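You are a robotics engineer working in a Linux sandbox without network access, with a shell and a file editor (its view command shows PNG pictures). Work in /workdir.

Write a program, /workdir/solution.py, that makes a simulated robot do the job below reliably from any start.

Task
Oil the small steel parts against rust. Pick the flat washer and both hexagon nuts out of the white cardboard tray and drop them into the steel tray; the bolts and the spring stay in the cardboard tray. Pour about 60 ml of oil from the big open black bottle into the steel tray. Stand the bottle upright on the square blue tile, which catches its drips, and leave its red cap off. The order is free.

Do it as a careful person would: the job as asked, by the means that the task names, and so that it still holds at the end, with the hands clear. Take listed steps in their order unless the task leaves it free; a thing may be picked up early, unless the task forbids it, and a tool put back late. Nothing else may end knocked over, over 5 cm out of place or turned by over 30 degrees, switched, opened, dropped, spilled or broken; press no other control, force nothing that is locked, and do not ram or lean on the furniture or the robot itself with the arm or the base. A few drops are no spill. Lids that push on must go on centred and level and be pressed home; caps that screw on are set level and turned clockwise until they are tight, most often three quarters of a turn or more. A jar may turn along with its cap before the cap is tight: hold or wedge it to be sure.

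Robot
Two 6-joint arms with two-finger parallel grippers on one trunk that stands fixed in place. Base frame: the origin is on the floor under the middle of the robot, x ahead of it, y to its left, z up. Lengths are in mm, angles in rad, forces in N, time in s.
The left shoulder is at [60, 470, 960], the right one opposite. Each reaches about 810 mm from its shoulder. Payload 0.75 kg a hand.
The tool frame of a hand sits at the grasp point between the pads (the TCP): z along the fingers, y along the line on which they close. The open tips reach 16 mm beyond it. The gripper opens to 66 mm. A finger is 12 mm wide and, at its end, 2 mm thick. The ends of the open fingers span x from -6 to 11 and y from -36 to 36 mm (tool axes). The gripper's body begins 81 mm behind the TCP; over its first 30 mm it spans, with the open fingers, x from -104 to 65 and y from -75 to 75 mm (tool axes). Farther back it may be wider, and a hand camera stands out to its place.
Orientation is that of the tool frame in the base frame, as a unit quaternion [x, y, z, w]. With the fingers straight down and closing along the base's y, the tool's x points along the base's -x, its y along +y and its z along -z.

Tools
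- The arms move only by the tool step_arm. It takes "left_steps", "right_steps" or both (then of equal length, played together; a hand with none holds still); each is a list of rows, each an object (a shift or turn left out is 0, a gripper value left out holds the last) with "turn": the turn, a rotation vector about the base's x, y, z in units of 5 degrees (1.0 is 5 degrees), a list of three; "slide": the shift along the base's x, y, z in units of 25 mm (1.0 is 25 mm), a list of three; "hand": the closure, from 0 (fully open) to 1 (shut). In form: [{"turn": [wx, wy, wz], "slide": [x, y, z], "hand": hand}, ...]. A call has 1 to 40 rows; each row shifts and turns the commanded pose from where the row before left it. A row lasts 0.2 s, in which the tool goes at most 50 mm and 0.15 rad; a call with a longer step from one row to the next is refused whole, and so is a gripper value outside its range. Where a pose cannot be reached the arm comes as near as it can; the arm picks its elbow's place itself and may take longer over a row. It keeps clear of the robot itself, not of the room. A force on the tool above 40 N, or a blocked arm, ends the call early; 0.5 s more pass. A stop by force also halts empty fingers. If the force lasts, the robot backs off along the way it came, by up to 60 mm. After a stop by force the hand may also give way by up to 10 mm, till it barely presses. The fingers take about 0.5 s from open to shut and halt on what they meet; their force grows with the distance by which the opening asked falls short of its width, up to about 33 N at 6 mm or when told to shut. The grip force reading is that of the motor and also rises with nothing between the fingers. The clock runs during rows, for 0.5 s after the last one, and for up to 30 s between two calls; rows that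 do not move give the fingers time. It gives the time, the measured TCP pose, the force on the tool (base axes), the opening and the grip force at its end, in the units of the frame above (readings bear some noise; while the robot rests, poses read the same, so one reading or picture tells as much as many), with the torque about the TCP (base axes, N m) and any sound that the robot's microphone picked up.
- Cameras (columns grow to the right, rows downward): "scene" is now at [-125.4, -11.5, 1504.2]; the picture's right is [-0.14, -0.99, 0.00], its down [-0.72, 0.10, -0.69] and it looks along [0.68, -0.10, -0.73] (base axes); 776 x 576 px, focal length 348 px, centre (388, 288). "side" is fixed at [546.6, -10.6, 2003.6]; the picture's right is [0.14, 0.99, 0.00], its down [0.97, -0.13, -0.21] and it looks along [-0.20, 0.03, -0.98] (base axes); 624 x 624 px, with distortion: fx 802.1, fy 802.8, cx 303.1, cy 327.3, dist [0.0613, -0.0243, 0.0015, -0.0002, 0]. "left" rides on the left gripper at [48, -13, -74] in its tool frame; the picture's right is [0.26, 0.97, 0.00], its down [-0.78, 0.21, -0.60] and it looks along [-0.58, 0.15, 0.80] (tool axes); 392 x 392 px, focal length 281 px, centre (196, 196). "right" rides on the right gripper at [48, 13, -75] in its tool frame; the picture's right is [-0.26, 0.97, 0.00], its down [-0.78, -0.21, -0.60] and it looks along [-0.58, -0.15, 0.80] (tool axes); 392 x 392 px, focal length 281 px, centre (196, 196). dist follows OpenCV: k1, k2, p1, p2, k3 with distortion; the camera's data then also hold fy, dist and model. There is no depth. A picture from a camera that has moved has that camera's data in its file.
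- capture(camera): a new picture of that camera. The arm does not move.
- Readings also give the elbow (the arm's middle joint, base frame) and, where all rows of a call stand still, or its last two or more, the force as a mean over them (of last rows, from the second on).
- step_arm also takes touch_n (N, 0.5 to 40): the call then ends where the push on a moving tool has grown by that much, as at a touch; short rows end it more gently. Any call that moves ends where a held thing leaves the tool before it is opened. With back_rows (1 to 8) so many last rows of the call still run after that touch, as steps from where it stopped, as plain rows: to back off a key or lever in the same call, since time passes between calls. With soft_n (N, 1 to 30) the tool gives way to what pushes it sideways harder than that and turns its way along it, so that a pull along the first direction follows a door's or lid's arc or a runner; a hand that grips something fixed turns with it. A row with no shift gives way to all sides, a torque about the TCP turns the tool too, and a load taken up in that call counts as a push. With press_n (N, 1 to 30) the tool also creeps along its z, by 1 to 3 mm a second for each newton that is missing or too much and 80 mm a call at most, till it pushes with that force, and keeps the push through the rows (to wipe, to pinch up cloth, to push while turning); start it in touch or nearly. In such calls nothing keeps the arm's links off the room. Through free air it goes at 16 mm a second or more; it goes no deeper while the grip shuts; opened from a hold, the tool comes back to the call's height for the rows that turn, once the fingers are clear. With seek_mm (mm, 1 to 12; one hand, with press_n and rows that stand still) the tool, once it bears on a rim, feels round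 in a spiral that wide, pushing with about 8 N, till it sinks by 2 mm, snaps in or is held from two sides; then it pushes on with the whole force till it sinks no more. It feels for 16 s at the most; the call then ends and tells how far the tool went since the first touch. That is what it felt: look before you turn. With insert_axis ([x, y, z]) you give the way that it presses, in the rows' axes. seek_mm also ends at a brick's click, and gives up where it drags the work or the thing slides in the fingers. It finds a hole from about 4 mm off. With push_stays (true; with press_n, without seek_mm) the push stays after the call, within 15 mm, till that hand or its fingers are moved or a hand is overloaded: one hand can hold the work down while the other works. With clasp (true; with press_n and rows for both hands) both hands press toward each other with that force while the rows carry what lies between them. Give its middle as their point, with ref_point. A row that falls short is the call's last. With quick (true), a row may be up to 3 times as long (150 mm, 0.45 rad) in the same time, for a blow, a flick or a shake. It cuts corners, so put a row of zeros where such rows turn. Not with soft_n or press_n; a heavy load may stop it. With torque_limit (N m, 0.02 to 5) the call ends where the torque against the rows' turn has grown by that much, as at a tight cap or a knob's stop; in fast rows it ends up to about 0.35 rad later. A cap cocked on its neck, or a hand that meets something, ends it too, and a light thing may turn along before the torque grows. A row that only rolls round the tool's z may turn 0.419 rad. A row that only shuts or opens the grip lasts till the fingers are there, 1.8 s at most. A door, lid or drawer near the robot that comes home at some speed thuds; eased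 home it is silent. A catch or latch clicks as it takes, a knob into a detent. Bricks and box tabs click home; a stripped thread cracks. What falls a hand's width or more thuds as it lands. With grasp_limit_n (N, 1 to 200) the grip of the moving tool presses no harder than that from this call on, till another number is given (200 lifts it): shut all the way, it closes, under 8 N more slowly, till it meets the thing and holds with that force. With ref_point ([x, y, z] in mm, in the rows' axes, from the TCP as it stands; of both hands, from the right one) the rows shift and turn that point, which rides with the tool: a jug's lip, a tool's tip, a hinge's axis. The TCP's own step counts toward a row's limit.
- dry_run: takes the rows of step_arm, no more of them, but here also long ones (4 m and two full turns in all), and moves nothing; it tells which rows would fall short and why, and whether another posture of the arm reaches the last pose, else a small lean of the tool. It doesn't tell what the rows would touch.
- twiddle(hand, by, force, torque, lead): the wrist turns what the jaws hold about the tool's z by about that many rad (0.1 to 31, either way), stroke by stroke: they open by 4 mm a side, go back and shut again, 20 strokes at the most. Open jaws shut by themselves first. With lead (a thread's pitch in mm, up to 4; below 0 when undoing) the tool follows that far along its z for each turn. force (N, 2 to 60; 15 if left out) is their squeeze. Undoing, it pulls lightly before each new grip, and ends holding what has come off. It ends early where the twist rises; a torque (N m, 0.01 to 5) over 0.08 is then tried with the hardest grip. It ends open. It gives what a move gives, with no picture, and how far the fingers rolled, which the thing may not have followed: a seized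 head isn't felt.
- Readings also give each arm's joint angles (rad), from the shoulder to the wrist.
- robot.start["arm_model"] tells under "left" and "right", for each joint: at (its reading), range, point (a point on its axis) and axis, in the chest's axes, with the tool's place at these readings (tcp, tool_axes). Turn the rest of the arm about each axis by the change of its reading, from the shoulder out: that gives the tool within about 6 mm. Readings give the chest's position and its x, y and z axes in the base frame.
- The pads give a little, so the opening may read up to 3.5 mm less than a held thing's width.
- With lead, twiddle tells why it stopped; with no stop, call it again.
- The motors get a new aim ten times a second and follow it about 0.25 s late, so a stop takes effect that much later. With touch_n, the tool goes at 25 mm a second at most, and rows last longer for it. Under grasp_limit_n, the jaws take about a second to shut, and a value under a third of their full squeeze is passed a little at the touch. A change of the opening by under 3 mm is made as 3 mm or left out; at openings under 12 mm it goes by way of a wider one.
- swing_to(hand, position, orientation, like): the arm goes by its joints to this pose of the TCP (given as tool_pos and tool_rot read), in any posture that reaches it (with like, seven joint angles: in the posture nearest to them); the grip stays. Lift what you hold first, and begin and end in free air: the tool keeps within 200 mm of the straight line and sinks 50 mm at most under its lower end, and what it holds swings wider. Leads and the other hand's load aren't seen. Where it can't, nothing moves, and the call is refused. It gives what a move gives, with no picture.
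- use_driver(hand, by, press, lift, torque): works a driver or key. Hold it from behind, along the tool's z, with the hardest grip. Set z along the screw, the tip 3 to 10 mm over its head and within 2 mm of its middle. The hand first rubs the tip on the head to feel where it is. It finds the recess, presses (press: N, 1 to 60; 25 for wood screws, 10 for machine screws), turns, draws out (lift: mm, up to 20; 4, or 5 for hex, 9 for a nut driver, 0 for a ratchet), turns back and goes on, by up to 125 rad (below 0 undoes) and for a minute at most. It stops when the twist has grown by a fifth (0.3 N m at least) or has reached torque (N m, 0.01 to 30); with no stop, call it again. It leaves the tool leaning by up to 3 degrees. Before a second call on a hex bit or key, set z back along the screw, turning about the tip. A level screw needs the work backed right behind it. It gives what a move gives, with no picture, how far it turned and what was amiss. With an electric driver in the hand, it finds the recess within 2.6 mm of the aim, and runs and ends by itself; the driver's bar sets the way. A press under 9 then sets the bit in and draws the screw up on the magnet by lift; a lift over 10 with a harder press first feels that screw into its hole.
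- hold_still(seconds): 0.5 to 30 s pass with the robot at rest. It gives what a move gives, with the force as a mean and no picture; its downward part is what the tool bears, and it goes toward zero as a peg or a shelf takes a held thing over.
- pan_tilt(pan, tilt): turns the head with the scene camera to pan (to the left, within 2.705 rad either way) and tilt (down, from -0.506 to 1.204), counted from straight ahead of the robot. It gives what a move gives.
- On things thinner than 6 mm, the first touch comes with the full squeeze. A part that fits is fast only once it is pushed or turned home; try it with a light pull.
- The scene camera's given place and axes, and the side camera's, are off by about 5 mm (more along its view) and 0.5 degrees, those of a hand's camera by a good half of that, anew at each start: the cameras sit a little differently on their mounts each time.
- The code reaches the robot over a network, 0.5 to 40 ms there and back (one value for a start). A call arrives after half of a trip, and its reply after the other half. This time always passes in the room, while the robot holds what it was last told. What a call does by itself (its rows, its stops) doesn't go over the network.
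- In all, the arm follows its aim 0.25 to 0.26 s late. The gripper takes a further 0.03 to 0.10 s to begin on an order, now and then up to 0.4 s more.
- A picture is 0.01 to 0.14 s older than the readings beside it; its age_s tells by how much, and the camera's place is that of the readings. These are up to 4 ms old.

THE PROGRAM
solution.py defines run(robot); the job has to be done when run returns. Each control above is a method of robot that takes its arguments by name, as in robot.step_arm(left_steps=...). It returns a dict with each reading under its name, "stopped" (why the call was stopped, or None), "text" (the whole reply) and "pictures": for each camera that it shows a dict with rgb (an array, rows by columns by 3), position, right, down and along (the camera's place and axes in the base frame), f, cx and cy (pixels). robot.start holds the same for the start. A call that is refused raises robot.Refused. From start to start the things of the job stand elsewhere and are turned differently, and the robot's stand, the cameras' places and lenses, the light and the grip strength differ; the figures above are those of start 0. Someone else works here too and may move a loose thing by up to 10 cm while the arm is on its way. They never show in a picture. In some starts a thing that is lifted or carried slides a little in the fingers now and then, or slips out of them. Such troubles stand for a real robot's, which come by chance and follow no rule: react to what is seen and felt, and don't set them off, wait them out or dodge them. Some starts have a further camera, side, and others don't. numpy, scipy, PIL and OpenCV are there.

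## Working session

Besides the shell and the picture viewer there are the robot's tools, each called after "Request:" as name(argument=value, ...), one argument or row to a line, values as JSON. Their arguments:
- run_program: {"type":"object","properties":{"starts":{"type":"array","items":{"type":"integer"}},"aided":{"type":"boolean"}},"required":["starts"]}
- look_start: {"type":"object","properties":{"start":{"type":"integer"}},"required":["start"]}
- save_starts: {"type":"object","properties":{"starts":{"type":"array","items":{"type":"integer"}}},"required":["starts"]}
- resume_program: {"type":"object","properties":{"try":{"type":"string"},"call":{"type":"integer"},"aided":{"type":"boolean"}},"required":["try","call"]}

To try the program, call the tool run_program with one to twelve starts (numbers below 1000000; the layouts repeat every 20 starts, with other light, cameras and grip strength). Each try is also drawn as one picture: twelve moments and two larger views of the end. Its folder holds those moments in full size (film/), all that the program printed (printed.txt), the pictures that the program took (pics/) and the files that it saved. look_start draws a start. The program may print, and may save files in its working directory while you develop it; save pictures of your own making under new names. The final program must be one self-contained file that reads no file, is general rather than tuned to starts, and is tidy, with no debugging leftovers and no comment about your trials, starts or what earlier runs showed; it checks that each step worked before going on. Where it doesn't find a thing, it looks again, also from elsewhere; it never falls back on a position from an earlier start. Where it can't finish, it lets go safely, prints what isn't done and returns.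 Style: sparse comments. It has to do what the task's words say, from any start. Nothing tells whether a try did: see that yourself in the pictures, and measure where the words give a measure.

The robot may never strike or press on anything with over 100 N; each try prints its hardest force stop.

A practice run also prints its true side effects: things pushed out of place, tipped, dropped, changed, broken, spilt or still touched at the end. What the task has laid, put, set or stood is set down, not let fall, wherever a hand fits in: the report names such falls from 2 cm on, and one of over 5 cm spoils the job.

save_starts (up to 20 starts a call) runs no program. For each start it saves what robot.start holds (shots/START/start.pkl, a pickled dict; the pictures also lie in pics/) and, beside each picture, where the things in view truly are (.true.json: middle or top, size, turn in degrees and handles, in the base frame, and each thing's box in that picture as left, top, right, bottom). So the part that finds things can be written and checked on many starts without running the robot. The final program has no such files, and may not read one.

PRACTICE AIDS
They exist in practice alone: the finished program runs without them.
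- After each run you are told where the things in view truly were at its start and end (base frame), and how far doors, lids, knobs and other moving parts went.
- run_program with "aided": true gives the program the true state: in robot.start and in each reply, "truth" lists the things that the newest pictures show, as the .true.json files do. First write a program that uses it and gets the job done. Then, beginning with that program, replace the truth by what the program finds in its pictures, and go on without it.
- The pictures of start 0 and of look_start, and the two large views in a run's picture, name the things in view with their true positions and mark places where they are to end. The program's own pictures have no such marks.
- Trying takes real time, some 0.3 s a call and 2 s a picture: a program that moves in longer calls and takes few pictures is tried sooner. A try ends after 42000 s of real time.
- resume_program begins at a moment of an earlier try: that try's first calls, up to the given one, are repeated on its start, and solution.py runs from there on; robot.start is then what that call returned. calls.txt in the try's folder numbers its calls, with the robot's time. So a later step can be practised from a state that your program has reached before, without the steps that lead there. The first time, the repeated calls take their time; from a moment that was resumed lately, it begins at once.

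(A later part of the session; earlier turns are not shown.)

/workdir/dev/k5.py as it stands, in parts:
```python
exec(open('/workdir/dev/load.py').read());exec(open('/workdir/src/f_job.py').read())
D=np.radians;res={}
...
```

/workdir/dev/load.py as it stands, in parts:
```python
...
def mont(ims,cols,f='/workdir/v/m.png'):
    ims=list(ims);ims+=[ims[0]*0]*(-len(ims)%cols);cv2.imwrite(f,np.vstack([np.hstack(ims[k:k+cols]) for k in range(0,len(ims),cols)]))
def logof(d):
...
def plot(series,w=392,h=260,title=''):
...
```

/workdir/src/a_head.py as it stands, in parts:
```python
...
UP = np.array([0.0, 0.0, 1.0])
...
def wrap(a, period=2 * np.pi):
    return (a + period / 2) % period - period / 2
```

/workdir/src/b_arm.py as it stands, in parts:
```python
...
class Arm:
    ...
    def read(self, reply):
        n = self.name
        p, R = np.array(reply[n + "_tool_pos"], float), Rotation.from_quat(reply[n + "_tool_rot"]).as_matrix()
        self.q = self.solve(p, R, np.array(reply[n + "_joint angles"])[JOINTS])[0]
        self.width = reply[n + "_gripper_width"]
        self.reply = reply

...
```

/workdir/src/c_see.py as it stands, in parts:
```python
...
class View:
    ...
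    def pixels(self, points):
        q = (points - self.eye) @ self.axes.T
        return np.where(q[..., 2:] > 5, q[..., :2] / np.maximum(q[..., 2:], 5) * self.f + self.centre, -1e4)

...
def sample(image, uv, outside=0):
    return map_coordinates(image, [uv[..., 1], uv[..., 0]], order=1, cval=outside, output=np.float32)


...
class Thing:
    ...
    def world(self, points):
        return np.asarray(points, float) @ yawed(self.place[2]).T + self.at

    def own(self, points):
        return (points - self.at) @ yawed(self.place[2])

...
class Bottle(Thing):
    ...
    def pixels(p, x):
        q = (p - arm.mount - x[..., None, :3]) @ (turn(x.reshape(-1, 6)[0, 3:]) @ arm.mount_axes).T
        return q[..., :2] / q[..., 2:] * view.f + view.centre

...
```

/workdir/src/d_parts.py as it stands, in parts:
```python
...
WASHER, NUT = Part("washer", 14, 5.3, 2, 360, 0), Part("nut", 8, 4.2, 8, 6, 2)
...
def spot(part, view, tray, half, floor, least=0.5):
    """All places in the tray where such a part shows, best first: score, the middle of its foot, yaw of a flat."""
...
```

```bash
cd /workdir && cat > dev/u3.py <<'EOF'
exec(open('/workdir/dev/load.py').read())
ims=[]
for run in sys.argv[2:]:
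    A,T,V,L=logof(run);steel=T[2]
    for v in [v for v in V if v.tag==sys.argv[1] and v.cam=='left'][:2]:
        m=cv2.resize(np.uint8(255*(v.rgb[...,::-1]/255)**.6),None,fx=1.2,fy=1.2)
        for part in NUT,WASHER:
            hits=spot(part,v,steel,(124,73),44,0.25)
            print(run,part.name,[(round(float(h[0]),2),steel.own(h[1])[:2].round().tolist()) for h in hits[:5]])
            for h in hits[:4]:
                u=v.pixels(h[1]+part.height*UP)*1.2;cv2.putText(m,f'{part.name[0]}{h[0]:.2f}',(int(u[0])+10,int(u[1])),0,.4,(0,255,255))
        ims.append(m)
mont(ims,4)
EOF
python3 dev/u3.py steel 015_start1 015_start3 015_start5 015_start6
```

```text
015_start1 nut [(0.87, [-84.0, -32.0]), (0.86, [-82.0, 3.0]), (0.39, [10.0, 33.0]), (0.3, [-107.0, 64.0]), (0.28, [123.0, 60.0])]
015_start1 washer [(0.89, [-47.0, -18.0]), (0.48, [16.0, 36.0]), (0.33, [-83.0, -33.0]), (0.32, [-81.0, 4.0])]
015_start1 nut [(0.83, [-82.0, 4.0]), (0.79, [-84.0, -31.0]), (0.6, [10.0, 33.0]), (0.31, [-15.0, 37.0]), (0.3, [-112.0, -72.0])]
015_start1 washer [(0.84, [-47.0, -18.0]), (0.67, [16.0, 35.0]), (0.34, [-83.0, -31.0]), (0.34, [-81.0, 3.0])]
015_start3 nut [(0.82, [81.0, -2.0]), (0.8, [83.0, 33.0]), (0.47, [-13.0, -33.0]), (0.35, [106.0, -66.0]), (0.3, [-122.0, -63.0])]
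015_start3 washer [(0.87, [46.0, 14.0]), (0.49, [-17.0, -33.0]), (0.3, [81.0, 37.0]), (0.28, [81.0, -2.0])]
015_start3 nut [(0.78, [83.0, 34.0]), (0.76, [80.0, -1.0]), (0.56, [-11.0, -31.0]), (0.35, [-124.0, -63.0]), (0.29, [-124.0, 31.0])]
015_start3 washer [(0.72, [-18.0, -32.0]), (0.63, [46.0, 15.0]), (0.34, [81.0, 36.0]), (0.28, [77.0, 0.0])]
015_start5 nut [(0.88, [-82.0, -32.0]), (0.86, [-84.0, 3.0]), (0.43, [13.0, 32.0]), (0.31, [123.0, 59.0]), (0.28, [-20.0, 48.0])]
015_start5 washer [(0.9, [-45.0, -18.0]), (0.49, [17.0, 34.0]), (0.33, [-82.0, -32.0]), (0.29, [-82.0, 2.0])]
015_start5 nut [(0.82, [-82.0, -30.0]), (0.79, [-84.0, 4.0]), (0.59, [10.0, 32.0]), (0.29, [124.0, 64.0]), (0.28, [-14.0, 36.0])]
015_start5 washer [(0.76, [-46.0, -17.0]), (0.73, [16.0, 33.0]), (0.32, [-82.0, -32.0]), (0.31, [-82.0, 1.0])]
015_start6 nut [(0.85, [79.0, -5.0]), (0.76, [78.0, 32.0]), (0.42, [-11.0, -29.0]), (0.37, [108.0, -63.0]), (0.29, [-124.0, -64.0])]
015_start6 washer [(0.9, [46.0, 14.0]), (0.48, [-17.0, -34.0]), (0.31, [77.0, 33.0]), (0.3, [78.0, -6.0])]
015_start6 nut [(0.82, [78.0, 32.0]), (0.81, [79.0, -6.0]), (0.53, [-9.0, -31.0]), (0.3, [16.0, -37.0]), (0.28, [-124.0, -64.0])]
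015_start6 washer [(0.76, [46.0, 14.0]), (0.7, [-17.0, -32.0]), (0.33, [77.0, 33.0]), (0.33, [76.0, -4.0]), (0.26, [109.0, -63.0])]
```

View /workdir/v/m.png

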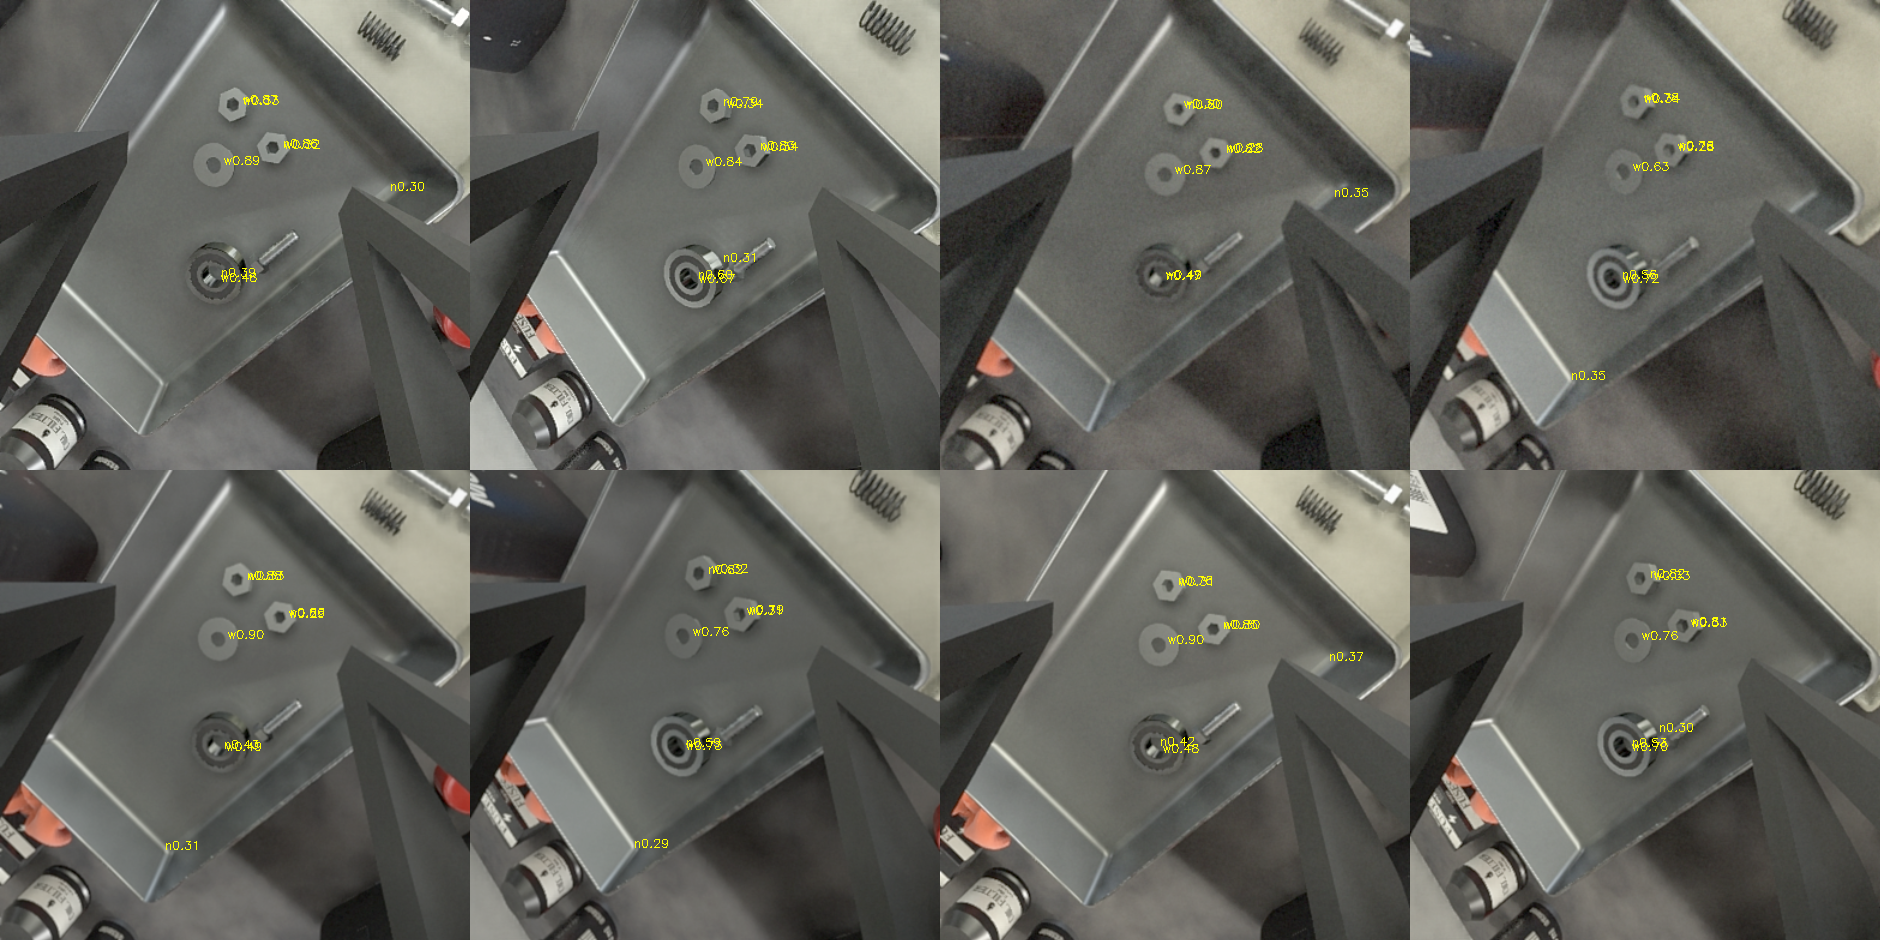

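```bash
cd /workdir && cat > dev/u4.py <<'EOF'
exec(open('/workdir/dev/load.py').read())
ims=[];maps=[]
for run in sys.argv[1:]:
  A,T,V,L=logof(run);steel=T[2]
  P=[v for v in V if v.tag in('pour',)]
  x,y=np.meshgrid(np.arange(-124,125,2.),np.arange(-74,75,2.))
  steel.place[2]=wrap(steel.place[2],np.pi)
  uv=P[0].pixels(steel.world(np.dstack([x,y,np.full_like(x,44)])))
  t=np.array([v.clock for v in P]);k0=np.argmax(t>t[0]+20)
  ref=np.mean([v.rgb for v in P[k0-2:k0+1]],0)
  mask=np.ones((392,392),np.uint8);cv2.fillConvexPoly(mask,cv2.convexHull(np.int32(uv.reshape(-1,2))),0);mask[150:,:200]=0;mask=(cv2.erode(mask,np.ones((9,9)))>0)&(ref.max(2)<200)&(ref.min(2)>30)
  G=np.array([np.median(cv2.GaussianBlur(v.rgb,(0,0),2)[mask]/cv2.GaussianBlur(ref,(0,0),2)[mask],0) for v in P])
  print(G[k0:k0+8].round(3).tolist())
  def flat(rgb): 
    rgb=cv2.GaussianBlur(rgb,(0,0),1.5);return np.dstack([sample(rgb[...,k],uv) for k in range(3)])
  F0=flat(ref);F=np.array([flat(v.rgb)/F0/g for v,g in zip(P,G)])
  Y=F[...,:2].mean(-1);B=F[...,2]
  M={'log':np.log(Y/B),'diff':Y-B,'lin':Y**2.2-B**2.2,'blue':1-B}
  wet=M['log']>.1
  for n,D in M.items():
    ims.append(plot([(t[k0:],(D*wet).sum((1,2))[k0:]*4/1000,(0,0,0),True)],title=n,w=380,h=300))
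    for k in (np.argmax(t>(250 if '2' in run[4:] else 215)),-1):
        maps.append(cv2.resize(cv2.applyColorMap(np.uint8(np.clip(D[k]/np.median(D[k])/2,0,1)*255),cv2.COLORMAP_TURBO)[::-1].copy(),(380,225)))
  # brightness dependence of the exposure gain
  k=np.argmax(abs(G[:,1]-1));r_=cv2.GaussianBlur(ref,(0,0),2)[...,1];c=cv2.GaussianBlur(P[k].rgb,(0,0),2)[...,1];m=mask|(ref.min(2)<30)
  print([round(float(np.median((c/r_)[(r_>a)&(r_<a*1.3)])),3) for a in(12,20,30,50,80,120,170)])
mont(ims,4,'/workdir/v/a.png');mont(maps,4)
cv2.imwrite('/workdir/v/m.png',np.vstack([cv2.imread('/workdir/v/a.png'),cv2.imread('/workdir/v/m.png')]))
EOF
python3 dev/u4.py 016_start2 016_start0
```

```text
[[1.0230000019073486, 1.0230000019073486, 1.0240000486373901], [1.0709999799728394, 1.0720000267028809, 1.0729999542236328], [1.1169999837875366, 1.1180000305175781, 1.1200000047683716], [1.0149999856948853, 1.0149999856948853, 1.0160000324249268], [1.0700000524520874, 1.0700000524520874, 1.0709999799728394], [1.1100000143051147, 1.1089999675750732, 1.1119999885559082], [1.0870000123977661, 1.0870000123977661, 1.0880000591278076], [1.0920000076293945, 1.0920000076293945, 1.093999981880188]]/workdir/dev/u4.py:16: RuntimeWarning: invalid value encountered in divide
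  F0=flat(ref);F=np.array([flat(v.rgb)/F0/g for v,g in zip(P,G)])
<string>:40: RuntimeWarning: invalid value encountered in cast
Traceback (most recent call last):
  File "/workdir/dev/u4.py", line 21, in <module>
    ims.append(plot([(t[k0:],(D*wet).sum((1,2))[k0:]*4/1000,(0,0,0),True)],title=n,w=380,h=300))
               ~~~~^^^^^^^^^^^^^^^^^^^^^^^^^^^^^^^^^^^^^^^^^^^^^^^^^^^^^^^^^^^^^^^^^^^^^^^^^^^^
  File "<string>", line 43, in plot
ValueError: arange: cannot compute length
```

View /workdir/v/m.png

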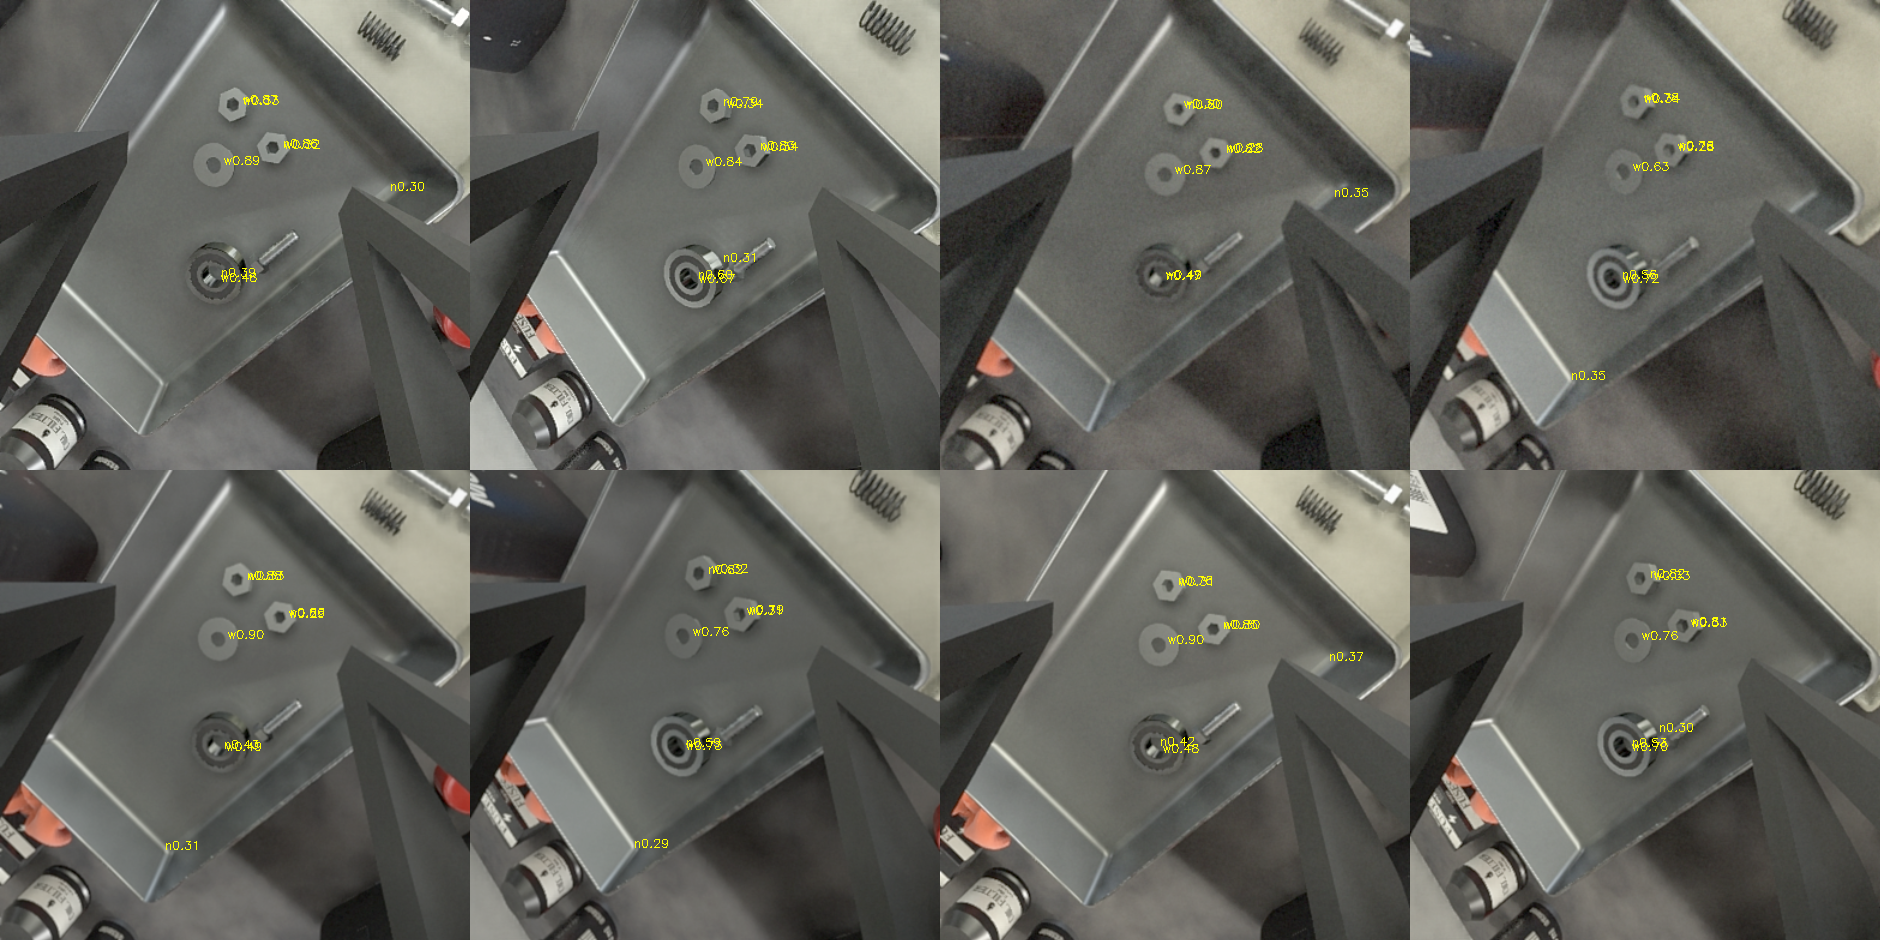

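```bash
cd /workdir && sed -i 's/sample(rgb\[...,k\],uv)/sample(rgb[...,k],uv,50)/; s/  print(G\[k0:k0+8\].*//' dev/u4.py && python3 dev/u4.py 016_start2 016_start0
```

```text
[1.298, 1.236, 1.21, 1.169, 1.158, 1.162, 1.149]
[1.323, 1.254, 1.216, 1.159, 1.173, 1.173, 1.125]
```

View /workdir/v/m.png

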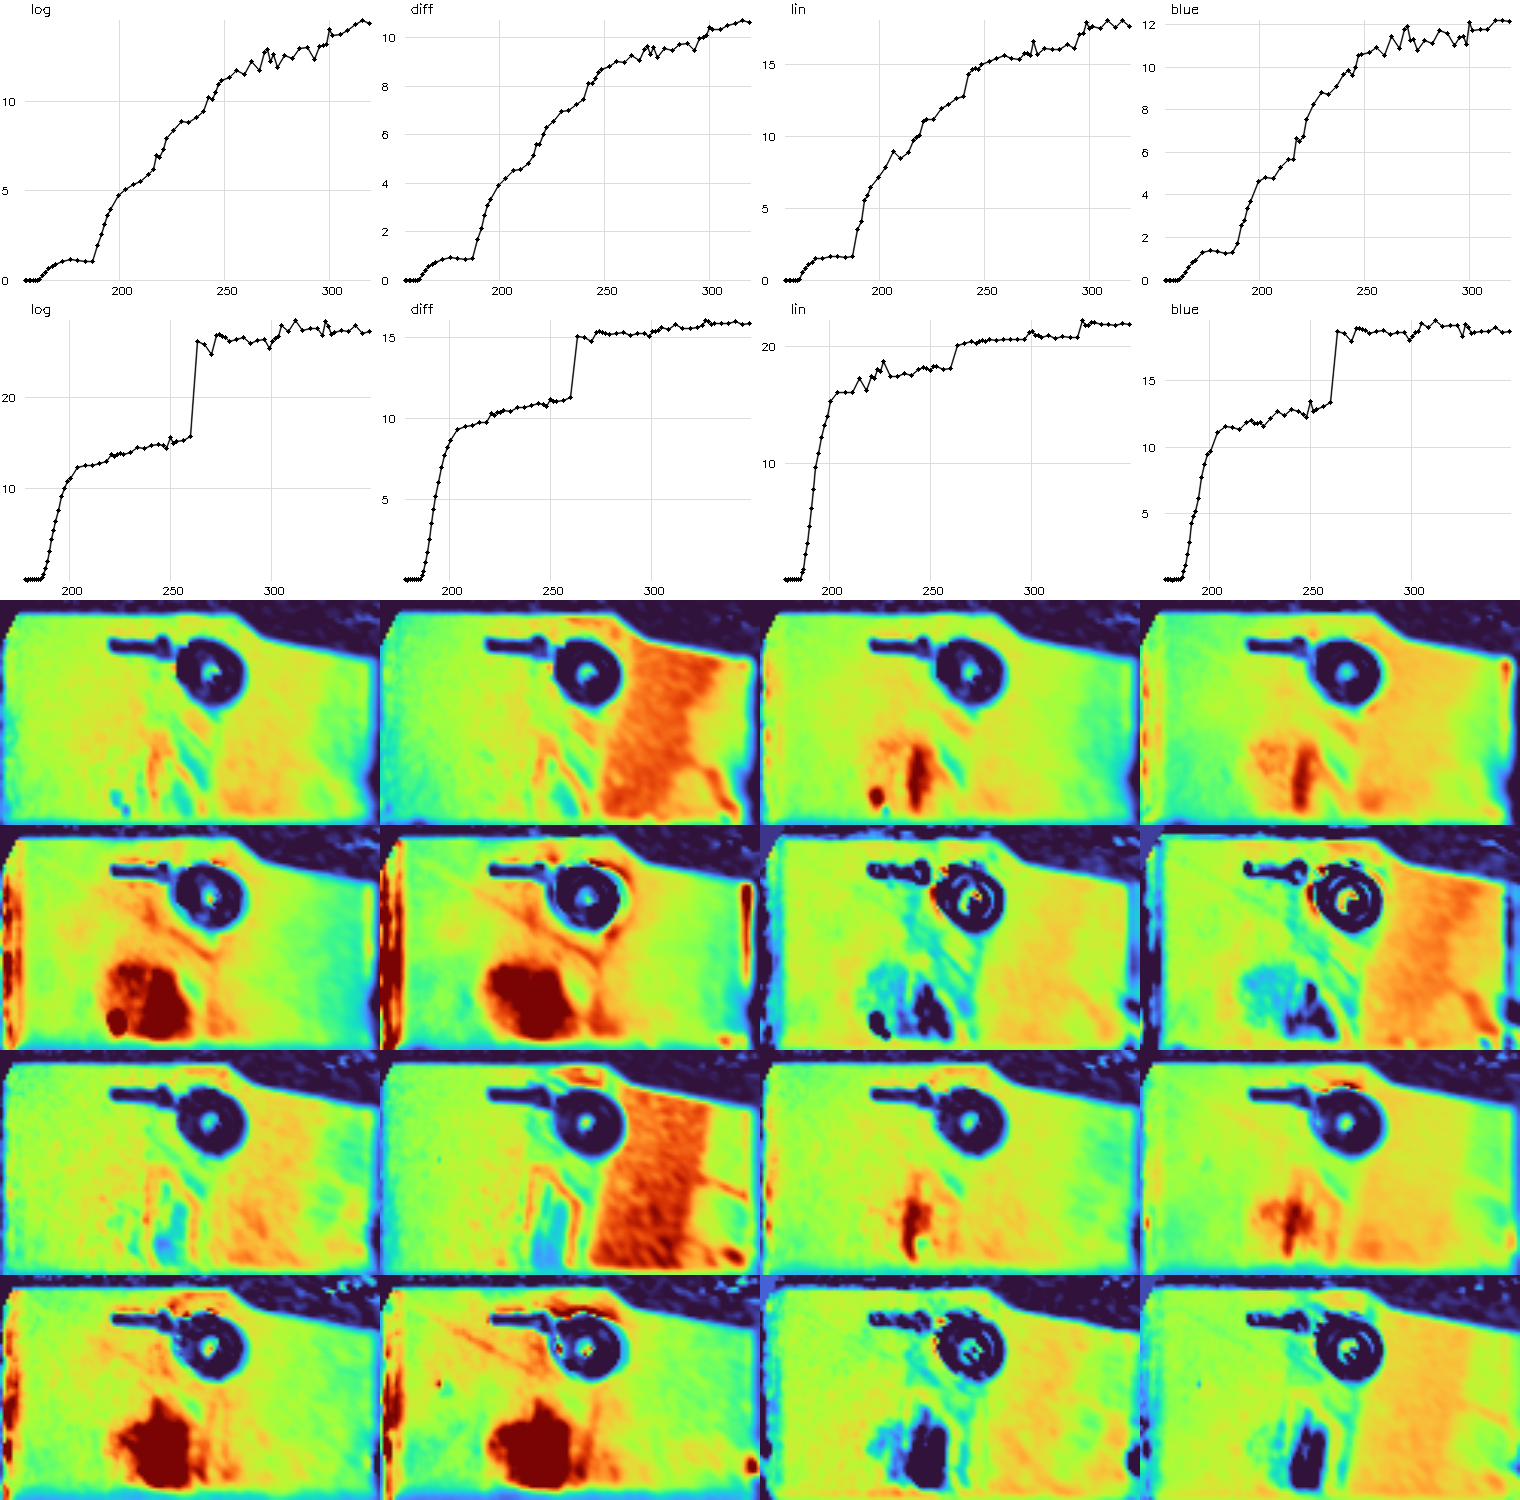

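```bash
cd /workdir && grep -h -o '\] [A-Za-z].*$' runs/*/out.txt | sort | uniq -c | sort -rn | head; grep -h -i -E 'left the|stopp' runs/*/calls.txt | cut -c1-220 | head; head -5 runs/016_start0/calls.txt; cat dev/fake.py | head -60; cat dev/e6.py
```

```text
      1 ] yaw 50.0 tilt 64 | est [ 1.4 -0.5] 50.2
      1 ] yaw 49.0 tilt 0 | est [1.7 3. ] 40.0
      1 ] yaw 49.0 tilt 0 | est [ 1.4 -0.5] 50.2
      1 ] yaw 44.0 tilt 64 | est [172.8  18.5] 45.8
      1 ] yaw 42.0 tilt 0 | est [1.7 2. ] 45.8
      1 ] yaw 41.0 tilt 1 | est [172.8  18.5] 45.8
      1 ] yaw 41.0 tilt 0 | est [172.2  17. ] 41.8
      1 ] yaw 41.0 tilt 0 | est [170.7  19.1] 39.7
      1 ] yaw 32.0 tilt 0 | est [176.1  38.2] 32.3
      1 ] yaw 108.0 tilt 0 | est [164.   92.5] 106.9
1 3.2 s step_arm
2 4.9 s step_arm
3 4.9 s capture
4 23.5 s step_arm
5 23.5 s capture
# kinematic stand-in for the robot, to catch crashes before a real try
import pickle,sys,os,json,glob,numpy as np
from scipy.spatial.transform import Rotation
class Fake:
    class Refused(Exception): pass
    def __init__(s,n,Arm):
        s.start=pickle.load(open(f'/workdir/shots/{n}/start.pkl','rb'));T={}
        for f in glob.glob(f'/workdir/shots/{n}/pics/*.true.json'):
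            for t in json.load(open(f))['things']: T[(t['name'],tuple(t['centre']))]=t
        s.start['truth']=list(T.values());s.st=dict(s.start);s.n=0;s.trace=[]
        s.A={h:Arm(s,h) for h in('left','right')};s.cmd={h:list(a.chain(a.aim)[:2]) for h,a in s.A.items()};s.q={h:a.aim.copy() for h,a in s.A.items()}
    def step_arm(s,**k):
        s.n+=1;s.st=dict(s.st);s.st['stopped']=None;s.st['text']=''
        for h in s.A:
            a=s.A[h];rows=k.get(h+'_steps',[])
            for r in rows:
                p,R=s.cmd[h];s.cmd[h]=[p+25*np.array(r.get('slide',[0,0,0])),Rotation.from_rotvec(np.radians(5*np.array(r.get('turn',[0,0,0.])))).as_matrix()@R]
                s.q[h]=a.solve(*s.cmd[h],s.q[h])[0];s.trace.append((s.n,h,s.q[h].copy()));s.st['clock']+=.2
                if 'hand' in r: s.st[h+'_gripper_width']=66*(1-r['hand'])
            if rows:
                q=s.q[h]-np.array([0,-.012,-.006,0,0,0]);p,R=a.chain(q)[:2]
                s.st[h+'_tool_pos']=p.tolist();s.st[h+'_tool_rot']=Rotation.from_matrix(R).as_quat().tolist();s.st[h+'_joint angles']=np.insert(q,2,0).tolist()
        s.st['clock']+=.5
        return s.st
    def hold_still(s,**k): return s.st
    def pan_tilt(s,**k): return s.st
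    def capture(s,camera): return {'pictures':{camera:s.start['pictures'].get(camera)},'truth':s.start['truth']}
if __name__=='__main__':
    os.chdir('/tmp');g={};exec(open('/workdir/solution.py').read(),g)
    r=Fake(int(sys.argv[1]),g['Arm']);g['run'](r);print(r.n,'calls',r.st['clock']);os.system('cut -c1-200 /tmp/out.txt | tail -%s'%(sys.argv[2] if len(sys.argv)>2 else 5))
def pour_pose(lip,al,psi,phi,th,zg=112):
    RB=yawed(psi)@turn([0,th,0])@yawed(-phi)
    o=lip-RB@(np.array([0,0,223])+17*heading(phi))
    Rt=frame([np.cos(al),0,-np.sin(al)],[0,0,-1])
    return o+RB@[-6,0,zg],RB@Rt
def run(robot):
    r=Arm(robot,'right');l=Arm(robot,'left')
    r.cal=np.r_[np.radians([2.02,0.67,-0.69,-5.78,0.24,-1.65]),-4.64,4.67,2.17,np.radians([-0.28,0.17,0.12])]
    l.cal=np.r_[np.radians([-0.14,-0.24,0.51,1.93,-1.98,-3.44]),2.53,2.19,-6.2,np.radians([0.23,0.47,0.12])]
    try:
        b=truth(robot.start,'motor oil');c=np.array(b['centre']);c[2]=910
        yaw=np.radians(41);al=np.radians(35)
        p,R=look_pose(l,[330,190,1190],[600,0,954])
        h=np.array([0,-0.45,1.33,0,2.05,0]);l.play(l.swing(h)+l.swing(h+[1,0,0,0,0,0],h));l.play(l.line(p,R),rest=1);note(l,'watch')
        cap(robot,'left','w',[l,r])
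        Rt=yawed(yaw)@frame([np.cos(al),0,-np.sin(al)],[0,0,-1])
        g=c+yawed(yaw)@[-6,0,112]
        pre=g-heading(yaw)*90
        r.play(r.line(pre+[0,0,110],Rt));note(r,'above')
        r.play(r.line(pre,Rt),rest=1);note(r,'pre');r.settle();note(r,'pre2')
        cap(robot,'right','pre',[l,r])
        r.play(r.line(g,Rt,10),rest=1);note(r,'in');r.settle();note(r,'in2')
        cap(robot,'right','in',[l,r])
        r.grip(0);note(r,'grip')
        t=cap(robot,'scene','grip',[l,r]);say(truth(t,'motor oil'))
        r.load=6
        r.play(r.line(g+[0,0,90],Rt,10),rest=1);note(r,'lift');r.settle();note(r,'lift2')
        t=cap(robot,'scene','lift',[l,r]);say(truth(t,'motor oil'))
        psi=np.radians(135);phi=np.radians(90)
        lip=np.array([430,-130,1060.])
        for th,lp in ((0,[470,-150,1240]),(30,[450,-140,1210]),(60,[440,-130,1150]),(85,lip)):
            r.play(r.line(*pour_pose(np.array(lp,float),al,psi,phi,np.radians(th)),15),rest=1);note(r,'t%d'%th)
        for th in (95,105,125):
            r.play(r.line(*pour_pose(lip,al,psi,phi,np.radians(th)),3),rest=1);note(r,'t%d'%th)
            robot.hold_still(seconds=8)
        cap(robot,'scene','back',[l,r])
    finally: save()
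```

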